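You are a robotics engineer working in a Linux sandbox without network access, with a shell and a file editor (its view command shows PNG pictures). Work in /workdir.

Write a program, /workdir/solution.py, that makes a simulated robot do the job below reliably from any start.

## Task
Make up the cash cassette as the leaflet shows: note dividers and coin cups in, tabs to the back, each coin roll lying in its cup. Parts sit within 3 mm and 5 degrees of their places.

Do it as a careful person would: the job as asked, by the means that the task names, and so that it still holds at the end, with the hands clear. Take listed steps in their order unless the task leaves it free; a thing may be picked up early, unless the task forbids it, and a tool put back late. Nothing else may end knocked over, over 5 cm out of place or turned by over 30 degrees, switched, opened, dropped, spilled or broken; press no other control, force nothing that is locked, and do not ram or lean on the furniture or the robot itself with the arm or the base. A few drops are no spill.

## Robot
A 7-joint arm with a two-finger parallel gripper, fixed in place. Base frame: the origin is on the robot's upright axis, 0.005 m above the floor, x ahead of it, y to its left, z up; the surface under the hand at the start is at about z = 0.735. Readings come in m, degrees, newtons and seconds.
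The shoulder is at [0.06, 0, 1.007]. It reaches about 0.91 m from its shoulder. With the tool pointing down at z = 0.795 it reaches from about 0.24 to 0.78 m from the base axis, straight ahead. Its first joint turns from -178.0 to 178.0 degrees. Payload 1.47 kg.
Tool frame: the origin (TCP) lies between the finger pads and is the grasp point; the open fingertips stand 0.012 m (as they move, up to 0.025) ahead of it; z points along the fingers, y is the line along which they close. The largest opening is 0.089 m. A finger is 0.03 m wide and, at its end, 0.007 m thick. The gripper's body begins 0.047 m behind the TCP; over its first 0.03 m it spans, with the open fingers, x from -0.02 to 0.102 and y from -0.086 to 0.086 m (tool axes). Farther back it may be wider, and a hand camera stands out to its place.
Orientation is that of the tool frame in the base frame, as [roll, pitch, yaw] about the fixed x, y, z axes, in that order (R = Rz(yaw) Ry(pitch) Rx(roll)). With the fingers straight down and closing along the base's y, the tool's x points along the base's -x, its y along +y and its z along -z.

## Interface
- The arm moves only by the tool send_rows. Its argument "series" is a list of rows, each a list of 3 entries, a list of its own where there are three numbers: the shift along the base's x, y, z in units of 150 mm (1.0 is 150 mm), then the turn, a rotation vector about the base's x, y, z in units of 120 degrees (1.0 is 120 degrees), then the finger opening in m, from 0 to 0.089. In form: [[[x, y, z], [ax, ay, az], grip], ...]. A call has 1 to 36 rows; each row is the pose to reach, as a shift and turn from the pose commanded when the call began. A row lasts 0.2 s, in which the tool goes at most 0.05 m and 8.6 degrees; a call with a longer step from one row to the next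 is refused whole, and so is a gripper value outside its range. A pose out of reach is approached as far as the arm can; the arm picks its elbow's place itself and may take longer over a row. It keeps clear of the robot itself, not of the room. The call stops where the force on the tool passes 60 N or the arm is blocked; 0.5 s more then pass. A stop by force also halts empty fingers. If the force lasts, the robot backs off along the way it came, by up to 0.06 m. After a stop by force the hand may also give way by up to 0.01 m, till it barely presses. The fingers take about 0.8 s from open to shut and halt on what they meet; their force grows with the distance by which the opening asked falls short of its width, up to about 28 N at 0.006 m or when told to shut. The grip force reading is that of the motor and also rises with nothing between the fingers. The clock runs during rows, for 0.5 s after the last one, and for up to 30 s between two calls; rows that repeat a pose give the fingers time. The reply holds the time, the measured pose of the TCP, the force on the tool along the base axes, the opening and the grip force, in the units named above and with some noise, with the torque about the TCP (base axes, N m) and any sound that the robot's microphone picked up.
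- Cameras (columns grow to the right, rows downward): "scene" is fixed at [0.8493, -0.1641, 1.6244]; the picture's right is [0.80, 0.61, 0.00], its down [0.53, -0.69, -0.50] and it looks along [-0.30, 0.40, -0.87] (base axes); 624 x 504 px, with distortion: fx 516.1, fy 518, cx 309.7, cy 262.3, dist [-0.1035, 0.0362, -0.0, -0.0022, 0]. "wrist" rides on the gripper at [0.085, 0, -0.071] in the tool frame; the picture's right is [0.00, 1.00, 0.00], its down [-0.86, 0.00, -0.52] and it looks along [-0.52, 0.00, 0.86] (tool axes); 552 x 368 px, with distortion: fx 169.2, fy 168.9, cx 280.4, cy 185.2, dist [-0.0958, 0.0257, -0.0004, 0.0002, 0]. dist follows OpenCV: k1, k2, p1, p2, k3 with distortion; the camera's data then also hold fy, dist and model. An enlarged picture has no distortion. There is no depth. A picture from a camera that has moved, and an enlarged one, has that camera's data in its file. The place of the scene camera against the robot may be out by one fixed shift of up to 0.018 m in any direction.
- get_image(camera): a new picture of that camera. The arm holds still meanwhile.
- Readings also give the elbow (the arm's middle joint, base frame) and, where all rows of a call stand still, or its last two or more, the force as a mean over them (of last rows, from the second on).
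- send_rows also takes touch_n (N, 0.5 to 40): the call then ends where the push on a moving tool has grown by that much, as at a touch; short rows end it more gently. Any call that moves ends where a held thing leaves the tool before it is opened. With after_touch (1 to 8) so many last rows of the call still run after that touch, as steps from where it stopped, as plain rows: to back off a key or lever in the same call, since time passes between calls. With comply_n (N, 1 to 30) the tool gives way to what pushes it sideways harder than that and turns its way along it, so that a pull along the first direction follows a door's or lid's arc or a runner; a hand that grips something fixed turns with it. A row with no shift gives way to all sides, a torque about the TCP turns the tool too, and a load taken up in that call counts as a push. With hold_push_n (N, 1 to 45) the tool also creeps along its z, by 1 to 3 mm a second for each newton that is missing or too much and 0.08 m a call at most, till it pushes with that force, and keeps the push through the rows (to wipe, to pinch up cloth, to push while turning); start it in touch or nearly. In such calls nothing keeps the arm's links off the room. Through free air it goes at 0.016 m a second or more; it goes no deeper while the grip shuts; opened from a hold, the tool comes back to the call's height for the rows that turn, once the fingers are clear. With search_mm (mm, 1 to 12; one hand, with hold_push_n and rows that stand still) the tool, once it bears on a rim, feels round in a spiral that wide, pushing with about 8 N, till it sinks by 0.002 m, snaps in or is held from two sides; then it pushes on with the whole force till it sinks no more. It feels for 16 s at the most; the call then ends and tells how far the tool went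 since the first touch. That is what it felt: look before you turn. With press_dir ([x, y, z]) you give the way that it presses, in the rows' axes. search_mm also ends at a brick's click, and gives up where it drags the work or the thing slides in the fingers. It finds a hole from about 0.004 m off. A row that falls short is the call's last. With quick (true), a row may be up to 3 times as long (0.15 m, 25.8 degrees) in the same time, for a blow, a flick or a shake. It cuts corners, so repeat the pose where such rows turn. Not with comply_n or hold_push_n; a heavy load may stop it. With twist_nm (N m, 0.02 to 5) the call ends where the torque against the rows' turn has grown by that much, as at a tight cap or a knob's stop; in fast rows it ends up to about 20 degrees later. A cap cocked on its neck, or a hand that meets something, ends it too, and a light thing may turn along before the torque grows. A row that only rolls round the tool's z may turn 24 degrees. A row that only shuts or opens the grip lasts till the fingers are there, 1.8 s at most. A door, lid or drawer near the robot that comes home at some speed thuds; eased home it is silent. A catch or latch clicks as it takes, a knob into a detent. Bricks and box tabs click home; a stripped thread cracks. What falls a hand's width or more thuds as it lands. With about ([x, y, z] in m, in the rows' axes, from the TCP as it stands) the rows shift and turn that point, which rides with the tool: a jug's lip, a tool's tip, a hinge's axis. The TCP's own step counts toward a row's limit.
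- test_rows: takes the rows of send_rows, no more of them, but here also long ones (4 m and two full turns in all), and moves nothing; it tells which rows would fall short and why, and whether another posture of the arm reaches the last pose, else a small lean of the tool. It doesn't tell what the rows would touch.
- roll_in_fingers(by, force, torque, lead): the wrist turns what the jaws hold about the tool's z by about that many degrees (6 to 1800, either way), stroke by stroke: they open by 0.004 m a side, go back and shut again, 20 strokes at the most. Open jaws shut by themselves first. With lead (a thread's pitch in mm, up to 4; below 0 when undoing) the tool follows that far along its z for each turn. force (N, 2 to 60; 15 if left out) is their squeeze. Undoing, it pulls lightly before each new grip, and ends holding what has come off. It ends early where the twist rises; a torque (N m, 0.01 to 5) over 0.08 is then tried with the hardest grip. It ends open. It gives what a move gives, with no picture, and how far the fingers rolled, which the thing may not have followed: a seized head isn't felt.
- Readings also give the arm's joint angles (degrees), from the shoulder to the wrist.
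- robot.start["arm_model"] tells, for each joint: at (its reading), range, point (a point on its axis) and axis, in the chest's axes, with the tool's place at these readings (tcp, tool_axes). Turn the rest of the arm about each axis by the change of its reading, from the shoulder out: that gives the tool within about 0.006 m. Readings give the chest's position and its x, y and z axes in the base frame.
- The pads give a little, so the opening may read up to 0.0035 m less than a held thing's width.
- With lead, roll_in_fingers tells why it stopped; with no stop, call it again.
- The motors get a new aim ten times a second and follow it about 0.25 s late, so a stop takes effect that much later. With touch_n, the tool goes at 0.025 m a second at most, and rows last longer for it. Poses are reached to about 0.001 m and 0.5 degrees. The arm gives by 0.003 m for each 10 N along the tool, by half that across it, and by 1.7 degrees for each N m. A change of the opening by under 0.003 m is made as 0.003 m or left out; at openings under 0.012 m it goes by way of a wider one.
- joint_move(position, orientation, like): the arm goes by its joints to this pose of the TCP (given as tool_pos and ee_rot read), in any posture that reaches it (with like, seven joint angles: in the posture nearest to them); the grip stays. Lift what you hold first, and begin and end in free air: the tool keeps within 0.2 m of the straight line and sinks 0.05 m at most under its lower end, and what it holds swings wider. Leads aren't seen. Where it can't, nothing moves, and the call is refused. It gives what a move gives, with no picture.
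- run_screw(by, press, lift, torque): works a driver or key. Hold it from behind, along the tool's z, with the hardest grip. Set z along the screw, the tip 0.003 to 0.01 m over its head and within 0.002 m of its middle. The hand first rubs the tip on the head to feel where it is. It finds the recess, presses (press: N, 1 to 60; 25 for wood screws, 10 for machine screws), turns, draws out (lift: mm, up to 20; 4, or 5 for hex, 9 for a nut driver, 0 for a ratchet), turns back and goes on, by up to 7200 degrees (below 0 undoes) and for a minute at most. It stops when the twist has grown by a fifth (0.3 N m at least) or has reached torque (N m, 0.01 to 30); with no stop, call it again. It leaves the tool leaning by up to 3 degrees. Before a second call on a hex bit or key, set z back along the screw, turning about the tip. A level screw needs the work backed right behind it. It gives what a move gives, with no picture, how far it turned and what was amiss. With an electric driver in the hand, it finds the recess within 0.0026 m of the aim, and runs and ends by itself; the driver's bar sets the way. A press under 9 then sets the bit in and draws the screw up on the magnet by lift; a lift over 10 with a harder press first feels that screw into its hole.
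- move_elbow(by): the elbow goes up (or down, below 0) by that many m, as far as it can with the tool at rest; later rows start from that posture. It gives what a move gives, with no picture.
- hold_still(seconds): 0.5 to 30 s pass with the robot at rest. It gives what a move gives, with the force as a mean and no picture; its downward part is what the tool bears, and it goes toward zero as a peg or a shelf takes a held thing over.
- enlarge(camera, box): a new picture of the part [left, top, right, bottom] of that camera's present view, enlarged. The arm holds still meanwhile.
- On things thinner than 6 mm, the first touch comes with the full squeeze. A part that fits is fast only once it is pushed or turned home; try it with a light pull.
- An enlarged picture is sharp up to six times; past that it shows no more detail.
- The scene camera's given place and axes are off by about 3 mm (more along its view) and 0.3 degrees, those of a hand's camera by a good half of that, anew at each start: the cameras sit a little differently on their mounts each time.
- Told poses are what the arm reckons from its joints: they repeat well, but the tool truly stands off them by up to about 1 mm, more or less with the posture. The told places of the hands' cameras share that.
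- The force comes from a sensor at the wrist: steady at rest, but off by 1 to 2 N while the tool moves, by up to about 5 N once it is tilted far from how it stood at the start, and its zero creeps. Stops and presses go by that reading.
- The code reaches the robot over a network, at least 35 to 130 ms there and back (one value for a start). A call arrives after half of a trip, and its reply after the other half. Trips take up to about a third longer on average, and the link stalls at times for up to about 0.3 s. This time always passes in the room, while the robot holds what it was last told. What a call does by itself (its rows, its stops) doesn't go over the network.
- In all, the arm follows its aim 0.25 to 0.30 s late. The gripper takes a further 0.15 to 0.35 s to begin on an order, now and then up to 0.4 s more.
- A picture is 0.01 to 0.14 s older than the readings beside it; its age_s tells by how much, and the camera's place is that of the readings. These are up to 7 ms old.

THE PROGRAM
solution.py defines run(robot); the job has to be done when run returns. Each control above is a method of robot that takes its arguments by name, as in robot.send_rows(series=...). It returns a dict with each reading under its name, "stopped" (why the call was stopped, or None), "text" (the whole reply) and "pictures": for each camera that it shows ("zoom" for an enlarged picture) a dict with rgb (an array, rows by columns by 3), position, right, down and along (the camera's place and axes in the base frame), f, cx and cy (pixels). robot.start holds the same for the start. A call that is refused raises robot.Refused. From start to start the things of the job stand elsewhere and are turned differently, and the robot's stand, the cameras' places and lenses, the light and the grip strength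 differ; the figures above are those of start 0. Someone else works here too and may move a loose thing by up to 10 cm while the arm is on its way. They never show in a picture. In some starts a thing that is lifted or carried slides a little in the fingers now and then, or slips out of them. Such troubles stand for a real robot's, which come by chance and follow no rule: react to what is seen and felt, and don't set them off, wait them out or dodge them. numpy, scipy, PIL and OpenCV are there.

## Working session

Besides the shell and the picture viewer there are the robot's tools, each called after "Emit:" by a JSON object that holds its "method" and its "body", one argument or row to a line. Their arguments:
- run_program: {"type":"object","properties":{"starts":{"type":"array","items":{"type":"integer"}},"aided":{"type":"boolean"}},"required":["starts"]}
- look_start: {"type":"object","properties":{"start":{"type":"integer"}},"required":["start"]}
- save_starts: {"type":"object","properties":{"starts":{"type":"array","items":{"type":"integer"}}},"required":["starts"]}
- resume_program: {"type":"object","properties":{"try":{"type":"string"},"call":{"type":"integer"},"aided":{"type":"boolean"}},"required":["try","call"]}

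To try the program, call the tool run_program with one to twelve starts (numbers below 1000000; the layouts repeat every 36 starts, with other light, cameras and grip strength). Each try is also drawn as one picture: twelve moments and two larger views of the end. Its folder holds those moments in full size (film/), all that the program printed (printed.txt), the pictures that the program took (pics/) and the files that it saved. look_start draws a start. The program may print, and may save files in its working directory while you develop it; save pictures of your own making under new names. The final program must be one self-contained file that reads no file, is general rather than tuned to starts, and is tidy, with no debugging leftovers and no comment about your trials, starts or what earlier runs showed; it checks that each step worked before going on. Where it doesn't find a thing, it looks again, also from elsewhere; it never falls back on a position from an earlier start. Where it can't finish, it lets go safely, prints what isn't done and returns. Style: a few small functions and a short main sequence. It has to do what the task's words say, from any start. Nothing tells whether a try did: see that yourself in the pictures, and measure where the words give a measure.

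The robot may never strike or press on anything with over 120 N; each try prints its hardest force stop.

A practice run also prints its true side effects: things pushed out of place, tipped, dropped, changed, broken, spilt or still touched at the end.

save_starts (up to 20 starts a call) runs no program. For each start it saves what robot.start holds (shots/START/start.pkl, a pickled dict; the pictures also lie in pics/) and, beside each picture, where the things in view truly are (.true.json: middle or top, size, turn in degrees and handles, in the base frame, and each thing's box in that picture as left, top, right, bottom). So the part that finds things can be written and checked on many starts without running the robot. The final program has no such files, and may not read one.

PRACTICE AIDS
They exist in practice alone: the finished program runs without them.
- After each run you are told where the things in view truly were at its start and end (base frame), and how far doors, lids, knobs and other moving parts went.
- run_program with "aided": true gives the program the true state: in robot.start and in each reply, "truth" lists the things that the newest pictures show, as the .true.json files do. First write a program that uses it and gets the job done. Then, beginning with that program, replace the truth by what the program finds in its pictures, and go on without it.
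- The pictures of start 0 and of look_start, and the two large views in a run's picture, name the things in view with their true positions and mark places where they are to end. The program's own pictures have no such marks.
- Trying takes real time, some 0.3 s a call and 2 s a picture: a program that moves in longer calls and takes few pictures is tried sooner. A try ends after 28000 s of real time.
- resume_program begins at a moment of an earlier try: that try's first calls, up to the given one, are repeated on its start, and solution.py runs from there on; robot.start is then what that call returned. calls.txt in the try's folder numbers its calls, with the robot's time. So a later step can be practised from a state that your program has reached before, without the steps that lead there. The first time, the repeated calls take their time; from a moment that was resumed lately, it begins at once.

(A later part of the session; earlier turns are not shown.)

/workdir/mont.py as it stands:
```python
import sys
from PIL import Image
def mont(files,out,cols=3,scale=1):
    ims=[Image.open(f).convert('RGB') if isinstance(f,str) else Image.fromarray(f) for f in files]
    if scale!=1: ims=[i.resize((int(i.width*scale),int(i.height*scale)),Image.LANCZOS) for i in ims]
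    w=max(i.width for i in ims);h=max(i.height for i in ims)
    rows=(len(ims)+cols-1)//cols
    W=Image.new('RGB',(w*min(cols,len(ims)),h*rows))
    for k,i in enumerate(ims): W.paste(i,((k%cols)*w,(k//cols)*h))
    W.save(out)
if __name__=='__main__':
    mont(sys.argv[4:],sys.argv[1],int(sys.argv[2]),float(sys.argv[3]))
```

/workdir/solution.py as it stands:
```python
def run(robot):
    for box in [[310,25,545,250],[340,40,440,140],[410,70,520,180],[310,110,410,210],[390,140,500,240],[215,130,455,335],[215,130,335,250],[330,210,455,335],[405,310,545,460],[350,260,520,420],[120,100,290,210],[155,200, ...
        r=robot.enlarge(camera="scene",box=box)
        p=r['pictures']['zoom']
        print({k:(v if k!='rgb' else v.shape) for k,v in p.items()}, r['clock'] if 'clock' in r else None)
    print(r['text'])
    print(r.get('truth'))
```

View /workdir/v/a.png

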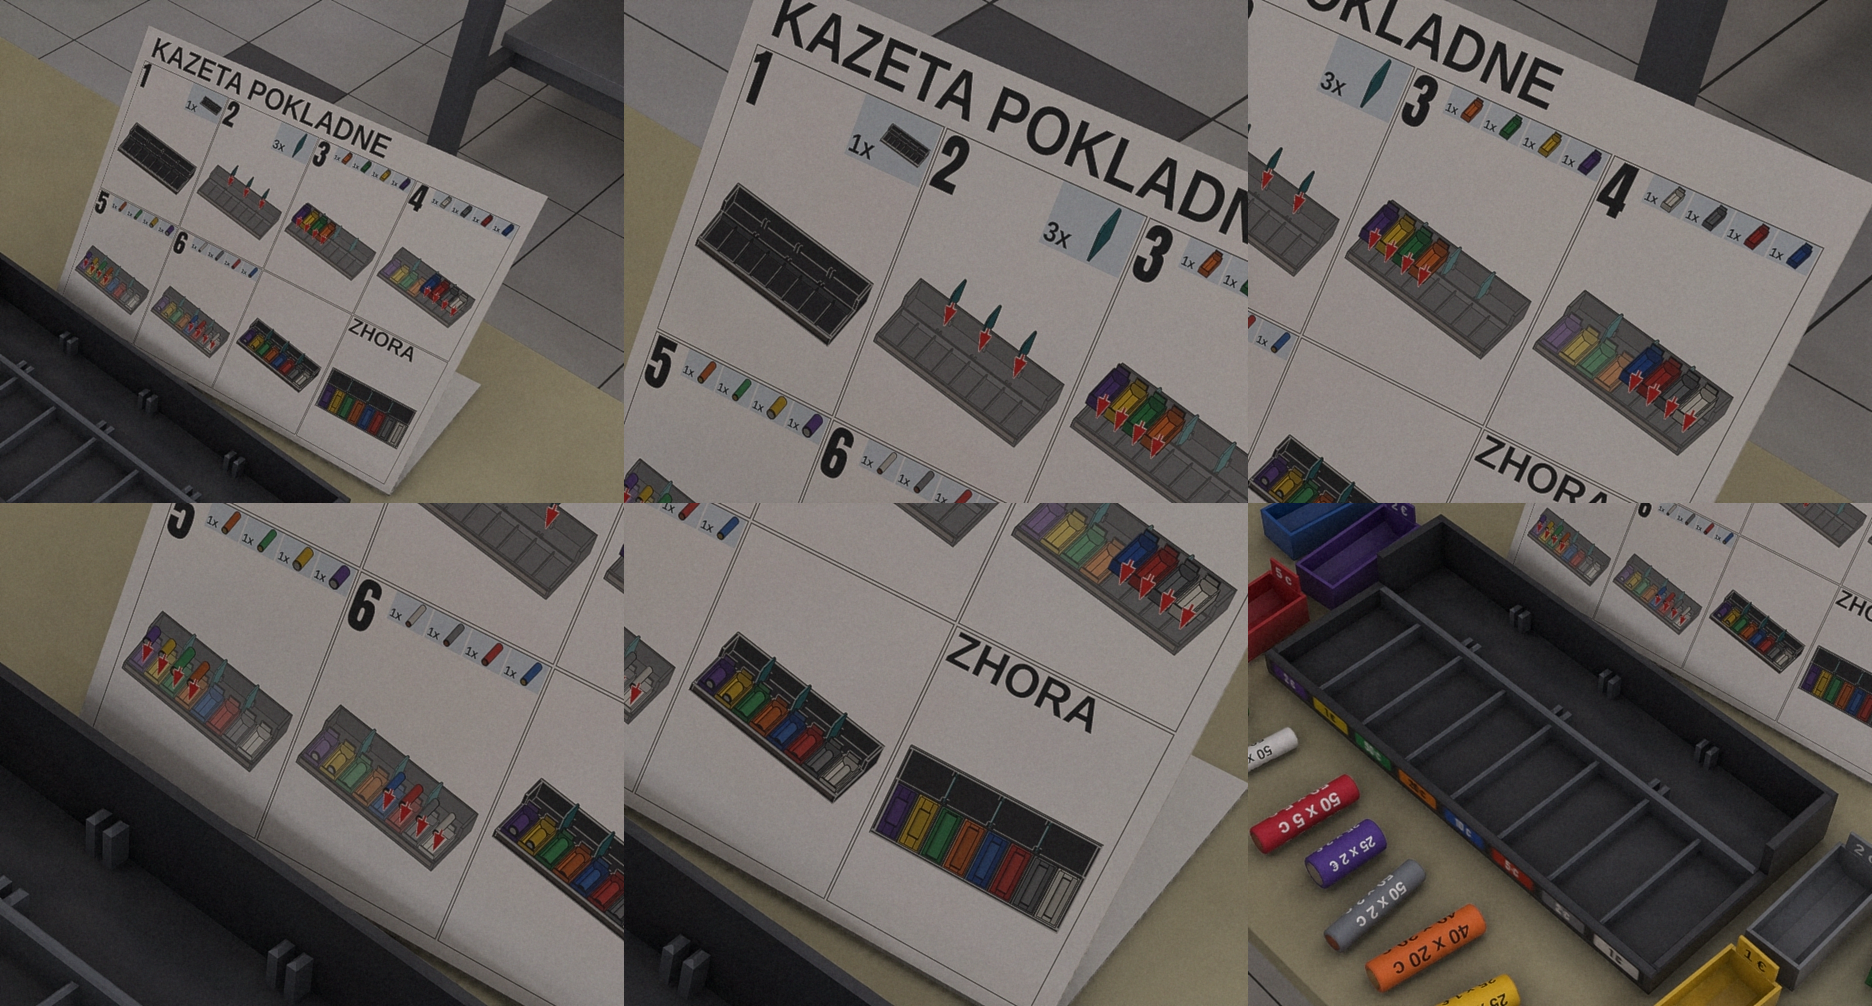

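View /workdir/v/b.png

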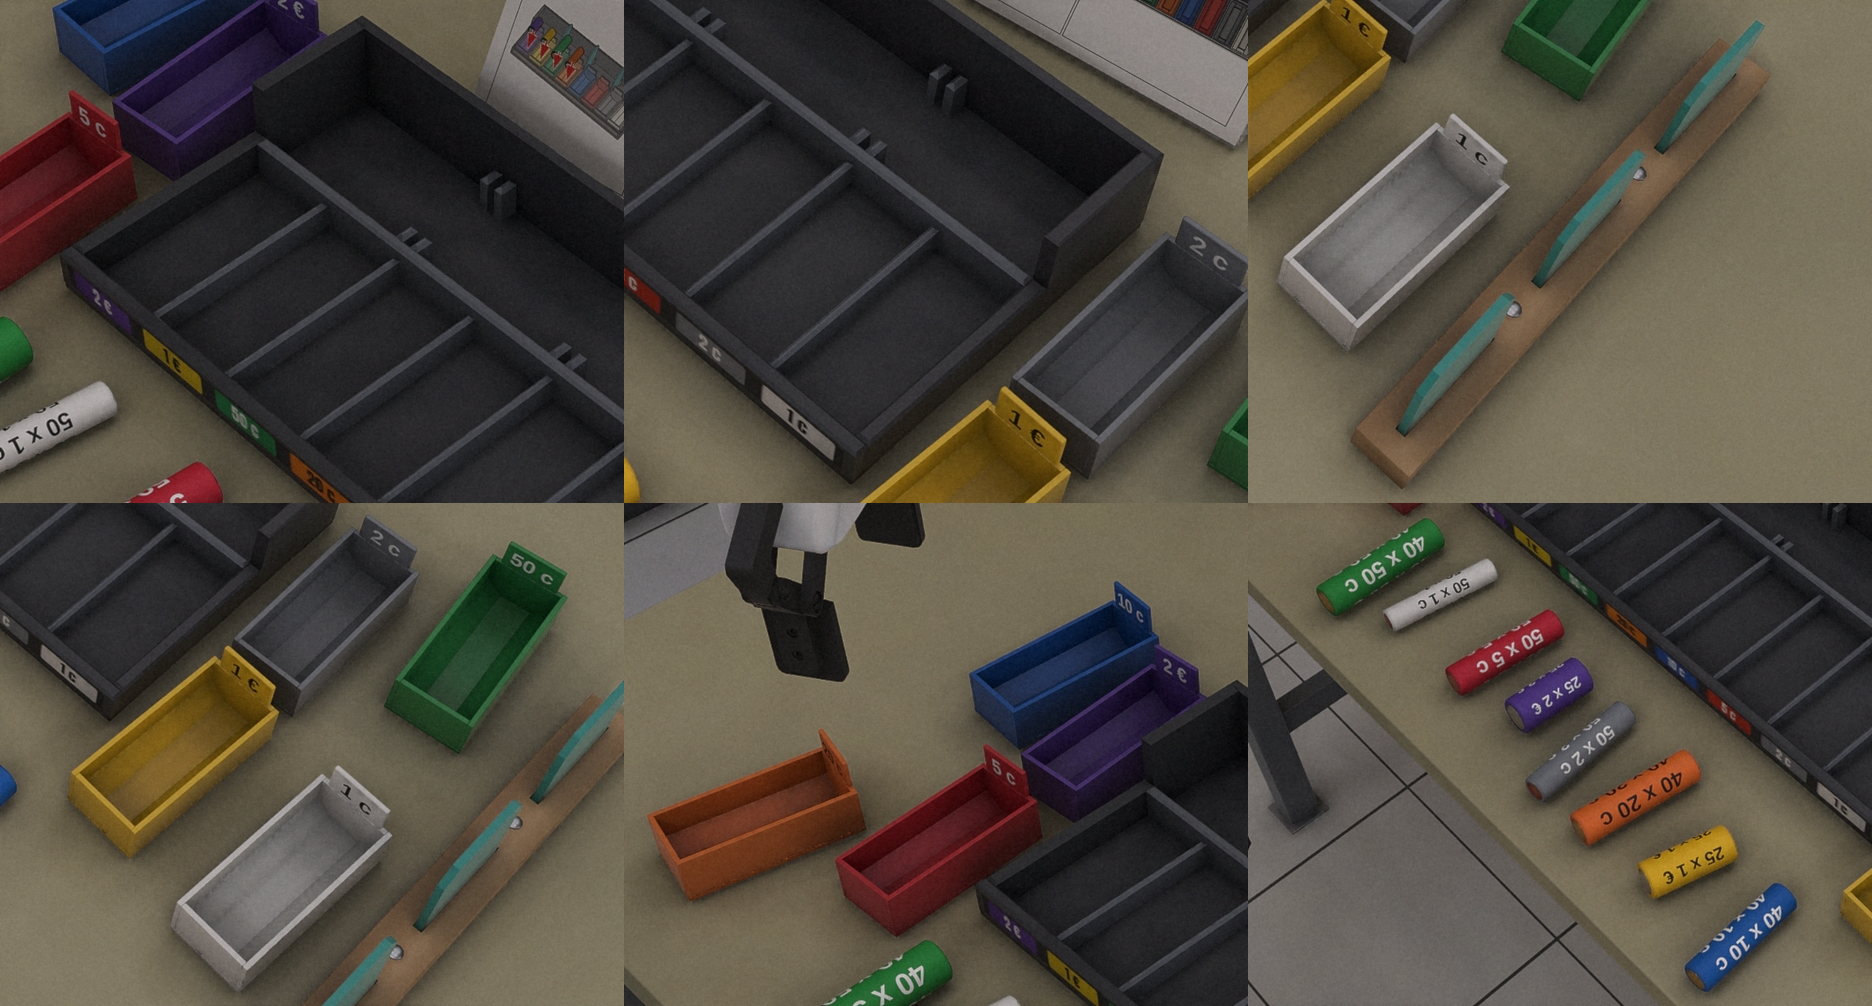

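```bash
cd /workdir && cat > dev.py <<'EOF'
import json,pickle,numpy as np,cv2,glob,os
from PIL import Image
def start(s): return pickle.load(open(f'/workdir/shots/{s}/start.pkl','rb'))
def truth(s):
    T={}
    for c in ['scene','wrist']:
        for t in json.load(open(f'/workdir/shots/{s}/pics/000_{c}.true.json'))['things']: T[t['name']]=t
    return T
def loadpic(f):
    p=json.load(open(f[:-4]+'.json'))
    for k in ('position','right','down','along','dist'):
        if k in p: p[k]=np.array(p[k],float)
    p['rgb']=np.array(Image.open(f).convert('RGB'))
    return p
def KD(p): return np.array([[p['f'],0,p['cx']],[0,p.get('fy',p['f']),p['cy']],[0,0,1.]]),np.array(p.get('dist',np.zeros(5)),float)
def Rc(p): return np.array([p['right'],p['down'],p['along']])
def proj(p,X):
    X=np.asarray(X,float);c=(X-p['position'])@Rc(p).T
    x=c[...,0]/c[...,2];y=c[...,1]/c[...,2]
    K,d=KD(p);r=x*x+y*y;g=1+d[0]*r+d[1]*r*r
    xd=x*g+2*d[2]*x*y+d[3]*(r+2*x*x);yd=y*g+d[2]*(r+2*y*y)+2*d[3]*x*y
    return np.stack([K[0,0]*xd+K[0,2],K[1,1]*yd+K[1,2]],-1)
def ray(p,px):
    K,d=KD(p);n=cv2.undistortPoints(np.asarray(px,float).reshape(-1,1,2),K,d).reshape(-1,2)
    return np.c_[n,np.ones(len(n))]@Rc(p)
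def onz(p,px,z):
    r=ray(p,px);return p['position']+r*((z-p['position'][2])/r[:,2:3])
def Rz(a):
    a=np.radians(a);return np.array([[np.cos(a),-np.sin(a),0],[np.sin(a),np.cos(a),0],[0,0,1]])
EOF
python3 - <<'EOF'
from dev import *
np.set_printoptions(precision=3,suppress=True,linewidth=200)
S={}
for s in range(36):
    T=truth(s);c=T['cash cassette'];sc=c['size'][0]/0.42
    for n,t in T.items():
        q=Rz(c['yaw']).T@(np.array(t['centre'])-c['centre'])
        S.setdefault(n,[]).append([q[0],q[1],t['yaw']-c['yaw'],t['tilt'],np.hypot(t['centre'][0]-.06,t['centre'][1]),*(np.array(t['size'])/sc*1000)])
    p=start(s)['pictures']['scene']
    hsv=cv2.cvtColor(p['rgb'],cv2.COLOR_RGB2HSV)
    m=((hsv[...,0]>78)&(hsv[...,0]<100)&(hsv[...,1]>90)).astype(np.uint8)
    n,l,st,ce=cv2.connectedComponentsWithStats(m)
    out=[]
    for i in range(1,n):
        if st[i,4]>100:
            X=onz(p,ce[i],c['foot_top_z'][0]+0.035)[0];q=Rz(c['yaw']).T@(X-c['centre'])
            if 0.3<q[0]<0.6 and abs(q[1])<.3: out.append((round(q[0],3),round(q[1],3),round(np.hypot(X[0]-.06,X[1]),3),round(X[0],3),round(X[1],3)))
    print(s,round(sc,3),c['yaw'],np.array(sorted(out,key=lambda a:a[1]))[[0,-1]].ravel() if out else None)
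for n,a in S.items():
    a=np.array(a);print(n,len(a),a[:,:5].min(0),a[:,:5].max(0),a[:,5:].mean(0),a[:,5:].std(0))
EOF
```

```text
0 1.012 -45.0 [ 0.399 -0.159  0.695  0.755 -0.02   0.398  0.05   0.852  0.902  0.128]
1 1.043 -41.0 [ 0.43  -0.195  0.729  0.787 -0.048  0.434  0.037  0.891  0.942  0.124]
2 1.026 -34.0 [ 0.416 -0.176  0.71   0.764  0.09   0.419  0.033  0.863  0.883  0.262]
3 1.06 -47.0 [ 0.449 -0.146  0.721  0.775 -0.092  0.448  0.072  0.876  0.934  0.057]
4 0.948 -41.0 [ 0.431 -0.137  0.781  0.838 -0.073  0.444 -0.041  0.85   0.91  -0.009]
5 0.929 -48.0 [ 0.437 -0.174  0.719  0.775 -0.071  0.437  0.015  0.857  0.915  0.056]
6 0.924 -42.0 [ 0.422 -0.223  0.699  0.753 -0.09   0.445 -0.037  0.836  0.895  0.033]
7 1.071 -33.0 None
8 0.971 -52.0 [ 0.411 -0.154  0.711  0.758 -0.139  0.42   0.045  0.861  0.921 -0.023]
9 1.067 -43.0 [ 0.454 -0.033  0.806  0.864  0.055  0.454  0.076  0.889  0.938  0.135]
10 1.074 -36.0 [ 0.427 -0.141  0.705  0.76   0.09   0.426  0.083  0.873  0.89   0.271]
11 1.052 -55.0 [ 0.443 -0.154  0.728  0.759 -0.204  0.442  0.062  0.879  0.936 -0.079]
12 0.998 -64.0 [ 0.432 -0.105  0.716  0.744 -0.212  0.407  0.098  0.861  0.915 -0.101]
13 0.936 -63.0 [ 0.413 -0.134  0.686  0.711 -0.218  0.406 -0.038  0.752  0.793 -0.169]
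14 0.952 -37.0 [ 0.433 -0.13   0.732  0.785  0.101  0.425  0.063  0.874  0.894  0.261]
15 1.012 -50.0 [ 0.409 -0.19   0.706  0.754 -0.13   0.413  0.017  0.856  0.916  0.001]
16 1.076 -55.0 [ 0.422 -0.155  0.694  0.734 -0.166  0.421  0.066  0.856  0.915 -0.038]
17 1.038 -49.0 [ 0.428 -0.169  0.704  0.754 -0.115  0.425  0.046  0.855  0.914  0.029]
18 0.924 -29.0 None
19 0.955 -49.0 [ 0.432 -0.167  0.713  0.766 -0.101  0.428  0.025  0.849  0.909  0.027]
20 0.96 -58.0 [ 0.388 -0.171  0.695  0.729 -0.19   0.381  0.035  0.843  0.9   -0.074]
21 0.955 -44.0 None
22 0.983 -53.0 [ 0.397 -0.163  0.7    0.749 -0.125  0.397 -0.163  0.7    0.749 -0.125]
23 0.96 -35.0 [ 0.441 -0.145  0.71   0.768  0.048  0.443  0.052  0.849  0.883  0.209]
24 0.971 -38.0 [ 0.398 -0.17   0.684  0.743  0.046  0.4    0.027  0.831  0.866  0.2  ]
25 0.971 -29.0 [ 0.424 -0.177  0.684  0.733  0.119  0.434  0.021  0.829  0.838  0.287]
26 1.019 -55.0 [ 0.441 -0.174  0.736  0.754 -0.245  0.452  0.032  0.88   0.93  -0.136]
27 0.94 -37.0 None
28 1.064 -42.0 [ 0.415 -0.166  0.702  0.762 -0.008  0.421  0.051  0.865  0.912  0.149]
29 1.048 -32.0 [ 0.491 -0.124  0.784  0.834  0.123  0.488  0.094  0.939  0.946  0.309]
30 0.955 -46.0 [ 0.408 -0.159  0.714  0.768 -0.092  0.419  0.037  0.858  0.917  0.036]
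31 0.931 -40.0 None
32 1.031 -31.0 [ 0.414 -0.159  0.705  0.743  0.176  0.412  0.051  0.867  0.85   0.358]
33 0.998 -42.0 None
34 0.95 -52.0 [ 0.413 -0.172  0.68   0.716 -0.181  0.427  0.02   0.819  0.876 -0.073]
35 1.017 -52.0 [ 0.435 -0.144  0.695  0.745 -0.119  0.428  0.065  0.846  0.906  0.016]
cash cassette 36 [0.    0.    0.    0.    0.593] [0.    0.    0.    0.    0.667] [420.    193.921  56.002] [0.    0.311 0.306]
two euro coin cup 36 [ -0.294  -0.001 -19.      0.      0.616] [-0.243  0.117 28.     0.     0.766] [ 46.068 107.039  48.076] [0.28  0.25  0.295]
two euro coin roll 36 [ -0.062  -0.26  -31.      0.      0.371] [ 0.008 -0.149 29.     0.     0.496] [26.13  56.002 26.13 ] [0.28  0.306 0.28 ]
one euro coin cup 36 [  0.244  -0.247 -18.      0.      0.556] [ 0.302 -0.098 14.     0.     0.653] [ 46.068 107.039  48.076] [0.28  0.25  0.295]
one euro coin roll 36 [  0.107  -0.264 -20.      0.      0.458] [ 0.175 -0.136 41.     0.     0.571] [23.704 59.303 23.704] [0.291 0.304 0.291]
fifty cent coin cup 36 [  0.294  -0.047 -38.      0.      0.76 ] [ 0.405  0.129 22.     0.     0.864] [ 46.068 107.039  48.076] [0.28  0.25  0.295]
fifty cent coin roll 36 [ -0.243  -0.251 -21.      0.      0.399] [-0.145 -0.161 16.     0.     0.487] [24.738 96.177 24.738] [0.297 0.303 0.297]
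twenty cent coin cup 36 [ -0.403  -0.228 -29.      0.      0.478] [-0.317 -0.065 27.     0.     0.592] [ 46.068 107.039  48.076] [0.28  0.25  0.295]
twenty cent coin roll 36 [  0.057  -0.254 -25.      0.      0.43 ] [ 0.115 -0.156 16.     0.     0.517] [22.7   86.575 22.7  ] [0.276 0.267 0.276]
ten cent coin cup 36 [ -0.411  -0.064 -31.      0.      0.62 ] [-0.291  0.177 32.     0.     0.808] [ 46.068 107.039  48.076] [0.28  0.25  0.295]
ten cent coin roll 36 [  0.158  -0.256 -20.      0.      0.478] [ 0.245 -0.144 32.     0.     0.597] [20.239 78.229 20.239] [0.303 0.265 0.303]
five cent coin cup 36 [ -0.305  -0.218 -21.      0.      0.447] [-0.24  -0.039 31.     0.     0.584] [ 46.068 107.039  48.076] [0.28  0.25  0.295]
five cent coin roll 36 [ -0.122  -0.254 -17.      0.      0.373] [-0.024 -0.169 16.     0.     0.491] [21.722 84.507 21.722] [0.262 0.291 0.262]
two cent coin cup 36 [  0.246  -0.048 -21.      0.      0.68 ] [ 0.305  0.083 29.     0.     0.832] [ 46.068 107.039  48.076] [0.28  0.25  0.295]
two cent coin roll 36 [ -0.02   -0.248 -32.      0.      0.394] [ 0.073 -0.148 23.     0.     0.53 ] [19.26  84.507 19.26 ] [0.316 0.291 0.316]
one cent coin cup 36 [  0.324  -0.242 -15.      0.      0.63 ] [ 0.403 -0.05  15.     0.     0.718] [ 46.068 107.039  48.076] [0.28  0.25  0.295]
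```

```bash
cd /workdir && python3 - <<'EOF'
from dev import *
for s in range(0,36,2): print(s,start(s)['joint angles'],start(s)['elbow'],start(s)['chest position'],start(s)['pictures']['wrist']['dist'],start(s)['pictures']['wrist']['cx'],start(s)['pictures']['wrist']['fy'])
EOF
cat > explib.py <<'EOF'
import numpy as np, pickle
from scipy.spatial.transform import Rotation as Rot
def Rz(a): return Rot.from_euler('z',a,degrees=True).as_matrix()
def tool(yaw,tilt):
    t=np.radians(tilt)
    z=np.array([0,np.sin(t),-np.cos(t)]);x=np.array([0,np.cos(t),np.sin(t)])
    return Rz(yaw)@np.column_stack([x,np.cross(z,x),z])
CAM=np.array([0.085,0,-0.071])
class Arm:
    def __init__(s,robot):
        s.r=robot;s.take(robot.start);s.p,s.R=s.mp,s.mR;s.g=robot.start['gripper_width'];s.log=[]
    def take(s,r):
        s.last=r;s.mp=np.array(r['tool_pos']);s.mR=Rot.from_euler('xyz',r['ee_rot'],degrees=True).as_matrix()
    def go(s,p=None,R=None,g=None,step=0.04,hold=0,**kw):
        p=s.p if p is None else np.array(p,float);R=s.R if R is None else R;g=s.g if g is None else g
        d=p-s.p;w=Rot.from_matrix(R@s.R.T).as_rotvec(degrees=True)
        n=int(max(1,np.ceil(np.linalg.norm(d)/step),np.ceil(np.linalg.norm(w)/8)))
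        rows=[[list(d*k/n/0.15),list(w*k/n/120),g] for k in range(1,n+1)]
        rows+=[rows[-1]]*hold
        r=s.r.send_rows(series=rows,**kw);s.take(r);s.g=g
        print('go',np.round(p,4),'err',np.round((s.mp-p)*1000,1),np.round(Rot.from_matrix(s.mR@R.T).as_rotvec(degrees=True),2),r['stopped'],r['joint angles'],r['contact_force'],r['gripper_width'],r['clock'],list(r['pictures']))
        if r['stopped']: s.p,s.R=s.mp,s.mR;print(r['text'])
        else: s.p,s.R=p,R
        return r
    def cam(s,c,R,**kw): return s.go(np.array(c)-R@CAM,R,**kw)
    def pic(s,box=None,cam='wrist'):
        r=s.r.enlarge(camera=cam,box=box) if box is not None else s.r.get_image(camera=cam)
        p=list(r['pictures'].values())[0];p=dict(p);p['tool_p']=s.mp;p['tool_R']=s.mR;p['truth']=r.get('truth');p['cam']=cam;p['grip']=s.last['gripper_width'];p['q']=s.last['joint angles']
        s.log.append(p);return r
    def zoom(s,k,cx=280,cy=185):
        return s.pic([cx-276/k,cy-184/k,cx+276/k,cy+184/k])
    def save(s): pickle.dump(s.log,open('log.pkl','wb'))
EOF
cat explib.py > solution.py; cat >> solution.py <<'EOF'
def run(robot):
    a=Arm(robot);T={t['name']:t for t in robot.start['truth']}
    c=T['cash cassette'];yaw=c['yaw'];o=np.array([*c['centre'][:2],c['foot_top_z'][0]])
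    W=lambda u,v,h:o+Rz(yaw)@np.array([u,v,h])
    R=tool(yaw,31)
    a.cam(W(0,-0.2,0.4),R)
    r=a.pic();print(r['text'],r.keys())
    a.cam(W(0,-0.05,0.33),R);a.pic();r=a.zoom(2);print(r['text'])
    a.cam(W(-.13,0,0.25),R);a.zoom(2);a.zoom(4)
    a.cam(W(.13,0,0.25),R);a.zoom(2)
    a.cam(W(.108,0.062,0.2),R);a.zoom(3)
    a.cam(W(.42,-0.15,0.22),R);r=a.pic();print([t for t in r['truth'] if 'cup' not in t['name']]);a.zoom(2.5)
    a.cam(W(.42,-0.04,0.22),R);r=a.pic();print([t for t in r['truth'] if 'cup' not in t['name']]);a.zoom(2.5)
    print(robot.test_rows(series=[[[1,1,0],[0,0,0],0.08]]))
    a.cam(W(.30,-0.15,0.22),tool(yaw-80,70));a.pic();a.zoom(3)
    a.save()
EOF
```

```text
0 [92.4, -37.9, -64.7, 126.2, -35.1, 75.4, -136.5] [0.1141, -0.1602, 1.2521] [-0.0, 0.0001, 1.0069] [-0.0958  0.0257 -0.0004  0.0002  0.    ] 280.4 168.9
2 [76.7, -24.7, -0.1, 126.1, 0.0, 78.7, -103.4] [0.043, -0.073, 1.2949] [0.0, 0.0, 1.0071] [-0.0958  0.0257 -0.0004  0.0002  0.    ] 280.4 168.9
4 [92.2, -37.8, -61.4, 123.5, -33.2, 78.7, -136.1] [0.112, -0.158, 1.2539] [-0.0001, 0.0001, 1.007] [-0.0958  0.0257 -0.0004  0.0002  0.    ] 280.4 168.9
6 [-98.6, -43.5, 58.4, 109.5, 36.1, 95.8, 135.4] [0.1319, 0.1732, 1.2381] [-0.0, -0.0, 1.0071] [-0.0958  0.0257 -0.0004  0.0002  0.    ] 280.4 168.9
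8 [67.0, -4.4, 3.0, 112.1, 0.2, 72.3, -110.1] [0.0689, 0.0291, 1.3031] [-0.0001, 0.0, 1.0072] [-0.0958  0.0257 -0.0004  0.0002  0.    ] 280.4 168.9
10 [53.0, 3.7, 0.4, 92.6, 0.0, 83.8, -126.5] [0.102, 0.057, 1.2961] [0.0002, -0.0, 1.0069] [-0.0958  0.0257 -0.0004  0.0002  0.    ] 280.4 168.9
12 [61.1, -6.3, 0.9, 106.3, 0.1, 80.0, -118.0] [0.0689, 0.0179, 1.304] [-0.0001, 0.0, 1.007] [-0.0958  0.0257 -0.0004  0.0002  0.    ] 280.4 168.9
14 [87.0, -37.8, -66.2, 110.6, -34.2, 87.4, -152.1] [0.0998, -0.165, 1.2508] [-0.0001, 0.0, 1.0072] [-0.0958  0.0257 -0.0004  0.0002  0.    ] 280.4 168.9
16 [-99.9, -47.5, 64.0, 122.0, 41.6, 85.1, 130.0] [0.141, 0.189, 1.2219] [-0.0, 0.0001, 1.007] [-0.0958  0.0257 -0.0004  0.0002  0.    ] 280.4 168.9
18 [60.4, -3.5, 0.5, 115.5, 0.0, 67.9, -119.1] [0.077, 0.0299, 1.3031] [0.0, 0.0, 1.0069] [-0.0958  0.0257 -0.0004  0.0002  0.    ] 280.4 168.9
20 [47.7, 2.5, 0.1, 97.1, 0.0, 80.4, -132.1] [0.104, 0.048, 1.2968] [0.0, 0.0002, 1.0068] [-0.0958  0.0257 -0.0004  0.0002  0.    ] 280.4 168.9
22 [51.9, -11.9, 1.1, 113.5, 0.2, 78.4, -127.0] [0.054, -0.0062, 1.305] [-0.0001, -0.0001, 1.0071] [-0.0958  0.0257 -0.0004  0.0002  0.    ] 280.4 168.9
24 [48.7, -6.0, 0.8, 118.4, 0.1, 67.6, -130.4] [0.074, 0.017, 1.3039] [-0.0001, -0.0001, 1.007] [-0.0958  0.0257 -0.0004  0.0002  0.    ] 280.4 168.9
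26 [-95.8, -43.6, 58.4, 109.2, 36.1, 96.1, 138.2] [0.123, 0.177, 1.2381] [0.0001, 0.0001, 1.007] [-0.0958  0.0257 -0.0004  0.0002  0.    ] 280.4 168.9
28 [61.7, -7.8, 1.3, 115.2, 0.2, 72.6, -117.0] [0.0651, 0.0109, 1.304] [0.0002, -0.0001, 1.0069] [-0.0958  0.0257 -0.0004  0.0002  0.    ] 280.4 168.9
30 [63.7, -49.0, -36.6, 125.8, -26.8, 96.2, -145.3] [0.0021, -0.1871, 1.2311] [-0.0, -0.0001, 1.007] [-0.0958  0.0257 -0.0004  0.0002  0.    ] 280.4 168.9
32 [63.3, -3.5, 0.0, 104.6, 0.1, 78.9, -116.6] [0.0759, 0.0311, 1.303] [0.0, 0.0001, 1.007] [-0.0958  0.0257 -0.0004  0.0002  0.    ] 280.4 168.9
34 [22.9, 1.4, 8.9, 110.8, -0.3, 67.8, -148.1] [0.1109, 0.0299, 1.2988] [0.0, -0.0, 1.0069] [-0.0958  0.0257 -0.0004  0.0002  0.    ] 280.4 168.9
```

Emit:
{"method": "run_program", "body": {
  "starts": [7],
  "aided": true
}}

```text
start 7: the program ran to its end; ended at 21 s after 22 calls; force stops 0; side effects: none; picture: runs/004_start7/film.png
truly, at the start (base frame, m): cash cassette middle [0.48, 0.482, 0.777], turned -33.0 degrees; two euro coin cup middle [0.277, 0.665, 0.773], turned -29.0 degrees; two euro coin roll middle [0.362, 0.338, 0.761], turned -37.0 degrees; one euro coin cup middle [0.649, 0.251, 0.773], turned -36.0 degrees; one euro coin roll middle [0.49, 0.228, 0.76], turned -49.0 degrees; fifty cent coin cup middle [0.812, 0.358, 0.773], turned -27.0 degrees; fifty cent coin roll middle [0.2, 0.427, 0.76], turned -33.0 degrees; twenty cent coin cup middle [0.086, 0.548, 0.773], turned -45.0 degrees; twenty cent coin roll middle [0.444, 0.27, 0.759], turned -42.0 degrees; ten cent coin cup middle [0.227, 0.722, 0.773], turned -37.0 degrees; ten cent coin roll middle [0.537, 0.183, 0.758], turned -32.0 degrees; five cent coin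 cup middle [0.201, 0.552, 0.773], turned -31.0 degrees; five cent coin roll middle [0.318, 0.37, 0.759], turned -39.0 degrees; two cent coin cup middle [0.723, 0.361, 0.773], turned -32.0 degrees; two cent coin roll middle [0.397, 0.299, 0.757], turned -29.0 degrees; one cent coin cup middle [0.715, 0.188, 0.773], turned -36.0 degrees
truly, at the end (base frame, m): cash cassette middle [0.48, 0.482, 0.777], turned -33.0 degrees; two euro coin cup middle [0.277, 0.665, 0.773], turned -29.0 degrees; two euro coin roll middle [0.362, 0.338, 0.761], turned -37.0 degrees; one euro coin cup middle [0.649, 0.251, 0.773], turned -36.0 degrees; one euro coin roll middle [0.49, 0.228, 0.76], turned -49.0 degrees; fifty cent coin cup middle [0.812, 0.358, 0.773], turned -27.0 degrees; twenty cent coin cup middle [0.086, 0.548, 0.773], turned -45.0 degrees; twenty cent coin roll middle [0.444, 0.27, 0.759], turned -42.0 degrees; ten cent coin cup middle [0.227, 0.722, 0.773], turned -37.0 degrees; ten cent coin roll middle [0.537, 0.183, 0.758], turned -32.0 degrees; five cent coin roll middle [0.318, 0.37, 0.759], turned -39.0 degrees; two cent coin cup middle [0.723, 0.361, 0.773], turned -32.0 degrees; two cent coin roll middle [0.397, 0.299, 0.757], turned -29.0 degrees; one cent coin cup middle [0.715, 0.188, 0.773], turned -36.0 degrees; one cent coin roll middle [0.252, 0.414, 0.756], turned -41.0 degrees; note divider middle [0.747, 0.115, 0.789], turned -33.0 degrees
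5, 0.208, 0.06], 'yaw': -33.0, 'tilt': 0, 'foot_top_z': [0.747, 0.807]}, {'name': 'two euro coin cup', 'centre': [0.277, 0.665, 0.773], 'size': [0.049, 0.115, 0.051], 'yaw': -29.0, 'tilt': 0, 'foot_top_z': [0.747, 0.799]}, {'name': 'two euro coin roll', 'centre': [0.362, 0.338, 0.761], 'size': [0.028, 0.06, 0.028], 'yaw': -37.0, 'tilt': 0, 'foot_top_z': [0.747, 0.775]}, {'name': 'one euro coin cup', 'centre': [0.649, 0.251, 0.773], 'size': [0.049, 0.115, 0.051], 'yaw': -36.0, 'tilt': 0, 'foot_top_z': [0.747, 0.799]}, {'name': 'one euro coin roll', 'centre': [0.49, 0.228, 0.76], 'size': [0.025, 0.063, 0.025], 'yaw': -49.0, 'tilt': 0, 'foot_top_z': [0.747, 0.772]}, {'name': 'fifty cent coin cup', 'centre': [0.812, 0.358, 0.773], 'size': [0.049, 0.115, 0.051], 'yaw': -27.0, 'tilt': 0, 'foot_top_z': [0.747, 0.799]}, {'name': 'fifty cent coin roll', 'centre': [0.2, 0.427, 0.76], 'size': [0.026, 0.103, 0.026], 'yaw': -33.0, 'tilt': 0, 'foot_top_z': [0.747, 0.774]}, {'name': 'twenty cent coin cup', 'centre': [0.086, 0.548, 0.773], 'size': [0.049, 0.115, 0.051], 'yaw': -45.0, 'tilt': 0, 'foot_top_z': [0.747, 0.799]}, {'name': 'twenty cent coin roll', 'centre': [0.444, 0.27, 0.759], 'size': [0.024, 0.093, 0.024], 'yaw': -42.0, 'tilt': 0, 'foot_top_z': [0.747, 0.771]}, {'name': 'ten cent coin cup', 'centre': [0.227, 0.722, 0.773], 'size': [0.049, 0.115, 0.051], 'yaw': -37.0, 'tilt': 0, 'foot_top_z': [0.747, 0.799]}, {'name': 'ten cent coin roll', 'centre': [0.537, 0.183, 0.758], 'size': [0.022, 0.084, 0.022], 'yaw': -32.0, 'tilt': 0, 'foot_top_z': [0.747, 0.769]}, {'name': 'five cent coin cup', 'centre': [0.201, 0.552, 0.773], 'size': [0.049, 0.115, 0.051], 'yaw': -31.0, 'tilt': 0, 'foot_top_z': [0.747, 0.799]}, {'name': 'five cent coin roll', 'centre': [0.318, 0.37, 0.759], 'size':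 [0.023, 0.091, 0.023], 'yaw': -39.0, 'tilt': 0, 'foot_top_z': [0.747, 0.77]}, {'name': 'two cent coin cup', 'centre': [0.723, 0.361, 0.773], 'size': [0.049, 0.115, 0.051], 'yaw': -32.0, 'tilt': 0, 'foot_top_z': [0.747, 0.799]}, {'name': 'two cent coin roll', 'centre': [0.397, 0.299, 0.757], 'size': [0.021, 0.091, 0.021], 'yaw': -29.0, 'tilt': 0, 'foot_top_z': [0.747, 0.768]}, {'name': 'one cent coin cup', 'centre': [0.715, 0.188, 0.773], 'size': [0.049, 0.115, 0.051], 'yaw': -36.0, 'tilt': 0, 'foot_top_z': [0.747, 0.799]}], 'pictures': {}}
go [0.6846 0.1781 0.8628] err [ 0.7  0.6 -0.5] [-0.17 -0.14 -0.08] None [45.7, 54.8, -10.2, 94.1, 80.7, -52.1, -31.4] [-0.5, 0.3, -0.2] 0.089 20.9 []
```

```bash
cd /workdir && ls runs/004_start7; cut -c1-420 runs/004_start7/printed.txt | grep -v "^\[{"; python3 - <<'EOF'
import pickle
from mont import mont
L=pickle.load(open('runs/004_start7/log.pkl','rb'))
seen=set()
for p in L:
    for t in p['truth']:
        if ('cup' not in t['name'] and 'roll' not in t['name'] or 'one cent coin roll' in t['name']) and str(t) not in seen: seen.add(str(t));print(t)
print([(len(p['truth']),p['rgb'].shape,p['f'],p['cx'],p['cy']) for p in L])
mont([p['rgb'] for p in L[1:]],'v/a.png',3)
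EOF
```

```text
calls.txt
film
film.png
log.pkl
pics
printed.txt
solution.py
go [0.3513 0.2838 1.0424] err [ 0.4 -0.1 -0.4] [0.14 0.22 0.15] None [37.5, -35.6, 3.2, 147.7, 16.7, 39.1, -26.8] [0.3, -0.2, -0.7] 0.089 3.8 []
taken dict_keys(['stopped', 'text', 'taken', 'truth', 'pictures'])
go [0.433  0.4096 0.9724] err [ 0.2  0.3 -0.5] [0.01 0.2  0.3 ] None [38.7, -0.7, 8.5, 129.2, 14.8, 21.7, -22.4] [-0.1, 0.1, 0.0] 0.089 5.4 []
1.85 times; it has an f, cx and cy of its own
go [0.3512 0.5224 0.8924] err [-0.1  0.6 -0.5] [0.05 0.07 0.25] None [55.4, 15.1, 4.7, 124.5, -14.0, 9.8, 15.5] [-1.1, 0.1, -0.7] 0.089 7.1 []
go [0.5693 0.3808 0.8924] err [-0.7  0.4  0.1] [0.  0.  0.1] None [12.0, 23.3, 25.0, 114.0, 9.7, 16.4, -33.0] [-0.3, -0.4, -0.7] 0.089 9.9 []
go [0.5846 0.4447 0.8424] err [0.6 0.3 0.1] [0.  0.  0.1] None [23.5, 36.4, 17.6, 102.0, 3.4, 13.9, -25.0] [-0.1, -0.3, -0.2] 0.089 11.9 []
go [0.7308 0.097  0.8624] err [ 0.1  1.4 -0.3] [0.  0.  0.1] None [-21.6, 39.7, 30.5, 93.1, 12.2, 34.4, -66.5] [-0.2, -0.1, -0.5] 0.089 15.2 []
go [0.7907 0.1893 0.8624] err [ 0.8 -0.3  0.4] [0.  0.  0.1] None [-5.9, 53.1, 24.9, 68.8, 6.1, 40.6, -55.0] [-0.1, -0.4, -0.3] 0.089 17.2 []
{'stopped': None, 'text': 'would fall short: row 1 (row 1: the arm is stretched; short by 0.148 m and 0.0 degrees; no clear posture reaches the last pose from here)', 'would fall short': 'row 1 (row 1: the arm is stretched; short by 0.148 m and 0.0 degrees; no clear posture reaches the last pose from here)', 'truth': [{'name': 'cash cassette', 'centre': [0.48, 0.482, 0.777], 'size': [0.45, 0.208, 0.06], 'yaw': -33.0,
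go [0.6846 0.1781 0.8628] err [ 0.7  0.6 -0.5] [-0.17 -0.14 -0.08] None [45.7, 54.8, -10.2, 94.1, 80.7, -52.1, -31.4] [-0.5, 0.3, -0.2] 0.089 20.9 []
{'name': 'cash cassette', 'centre': [0.48, 0.482, 0.777], 'size': [0.45, 0.208, 0.06], 'yaw': -33.0, 'tilt': 0, 'foot_top_z': [0.747, 0.807]}
[(16, (368, 552, 3), 169.2, 280.4, 185.2), (16, (368, 552, 3), 169.2, 280.4, 185.2), (16, (372, 552, 3), 312.7, 277.0, 186.2), (16, (372, 552, 3), 312.7, 277.0, 186.2), (16, (372, 552, 3), 661.4, 277.8, 186.7), (16, (372, 552, 3), 312.7, 277.0, 186.2), (16, (372, 552, 3), 488.0, 277.3, 186.5), (16, (368, 552, 3), 169.2, 280.4, 185.2), (16, (372, 552, 3), 400.0, 277.0, 186.3), (16, (368, 552, 3), 169.2, 280.4, 185.2), (16, (372, 552, 3), 400.0, 277.0, 186.3), (16, (368, 552, 3), 169.2, 280.4, 185.2), (16, (372, 552, 3), 488.0, 277.3, 186.5)]
```

View /workdir/v/a.png

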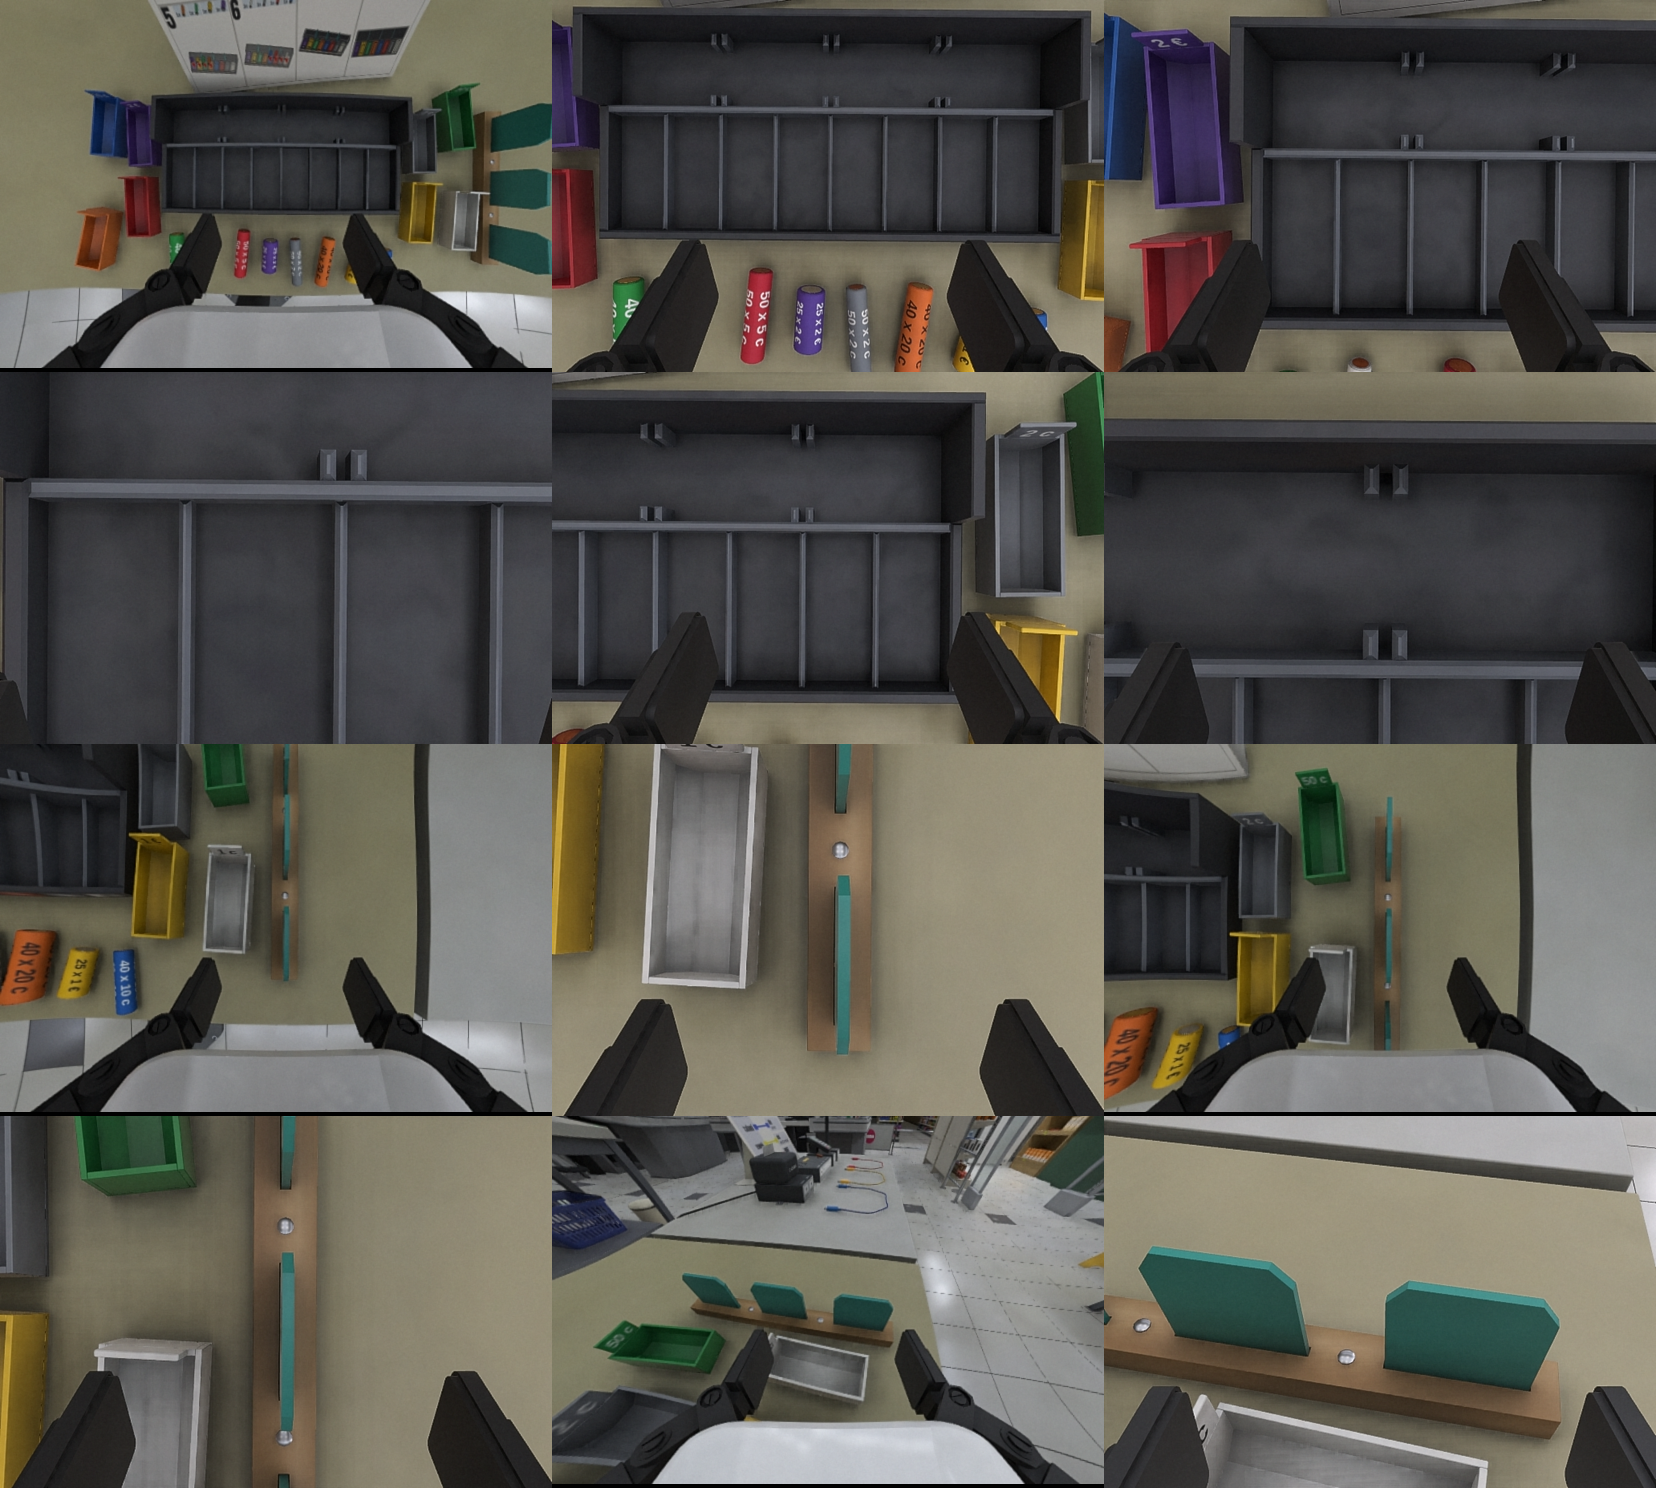

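```bash
cd /workdir && cat >> explib.py <<'EOF'
def proj(p,X):
    c=(np.asarray(X)-p['position'])@np.array([p['right'],p['down'],p['along']]).T
    x=c[0]/c[2];y=c[1]/c[2];d=p['dist'];r=x*x+y*y;g=1+d[0]*r+d[1]*r*r
    return np.array([p['f']*x*g+p['cx'],p['fy']*y*g+p['cy']])
def szoom(a,X,k):
    u,v=proj(a.r.start['pictures']['scene'],X)
    return a.pic([u-312/k,v-252/k,u+312/k,v+252/k],'scene')
EOF
cat explib.py > solution.py; cat >> solution.py <<'EOF'
def run(robot):
    a=Arm(robot);T={t['name']:t for t in robot.start['truth']}
    c=T['cash cassette'];yaw=c['yaw'];o=np.array([*c['centre'][:2],c['foot_top_z'][0]])
    W=lambda u,v,h:o+Rz(yaw)@np.array([u,v,h])
    R=tool(yaw,31)
    P=np.array([0.65,0.2,1.1]);d=P-robot.start['pictures']['scene']['position'];d/=np.linalg.norm(d)
    z=np.cross(d,[0,0,1]);z/=np.linalg.norm(z)
    Rx=np.column_stack([-d,np.cross(z,-d),z]);Ry=np.column_stack([np.cross(-d,z),-d,z])
    try:
        a.cam(W(0,-0.2,0.4),R)
        a.go(P,Rx)
        for g in (0.089,0.046,0.025,0.0):
            a.go(g=g);szoom(a,P-0.04*z,3.5)
        a.go(P,Ry);szoom(a,P-0.04*z,3.5);szoom(a,P-0.1*z,2);a.pic()
        a.go(g=0.03)
        D=np.array([0.747,0.115,0.789+0.025])-Rz(yaw)@[0,0.005,0]
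        a.go(D+[0,0,0.1],R);a.go(D);a.zoom(2);a.go(g=0);a.go(D+[0,0,0.1],step=0.02);a.pic();a.zoom(3,280,230)
        a.go(P,Ry);szoom(a,P+0.02*z,5)
        Rk=Rx@Rot.from_euler('y',-31,degrees=True).as_matrix()
        a.go(P,Rk);szoom(a,P+0.02*z,5)
        a.go(D+[0,0,0.1],R);a.go(D+[0,0,.02]);a.go(D,touch_n=8);a.go(g=0.07);a.go(D+[0,0,0.1])
        t=T['one euro coin cup'];Rc=tool(t['yaw'],31);C=np.array(t['centre'])+[0,0,0.017]
        a.go(C+[0,0,0.12],Rc);a.go(C);a.zoom(2);a.go(g=0.04);a.go(C+[0,0,0.15]);a.pic();a.zoom(2,280,220)
        a.go(P,Ry);szoom(a,P+0.02*z,4)
        a.go(P,Rk);szoom(a,P+0.02*z,5)
        a.go(P,Rx@Rot.from_euler('y',20,degrees=True).as_matrix());szoom(a,P+0.02*z,4)
        a.go(C+[0,0,0.12],Rc);a.go(C+[0,0,.01]);a.go(C-[0,0,0.01],touch_n=5);a.go(g=0.07);a.go(C+[0,0,0.1])
    finally: a.save()
    print('\n'*3000)
EOF
```

```text
(no output)
```

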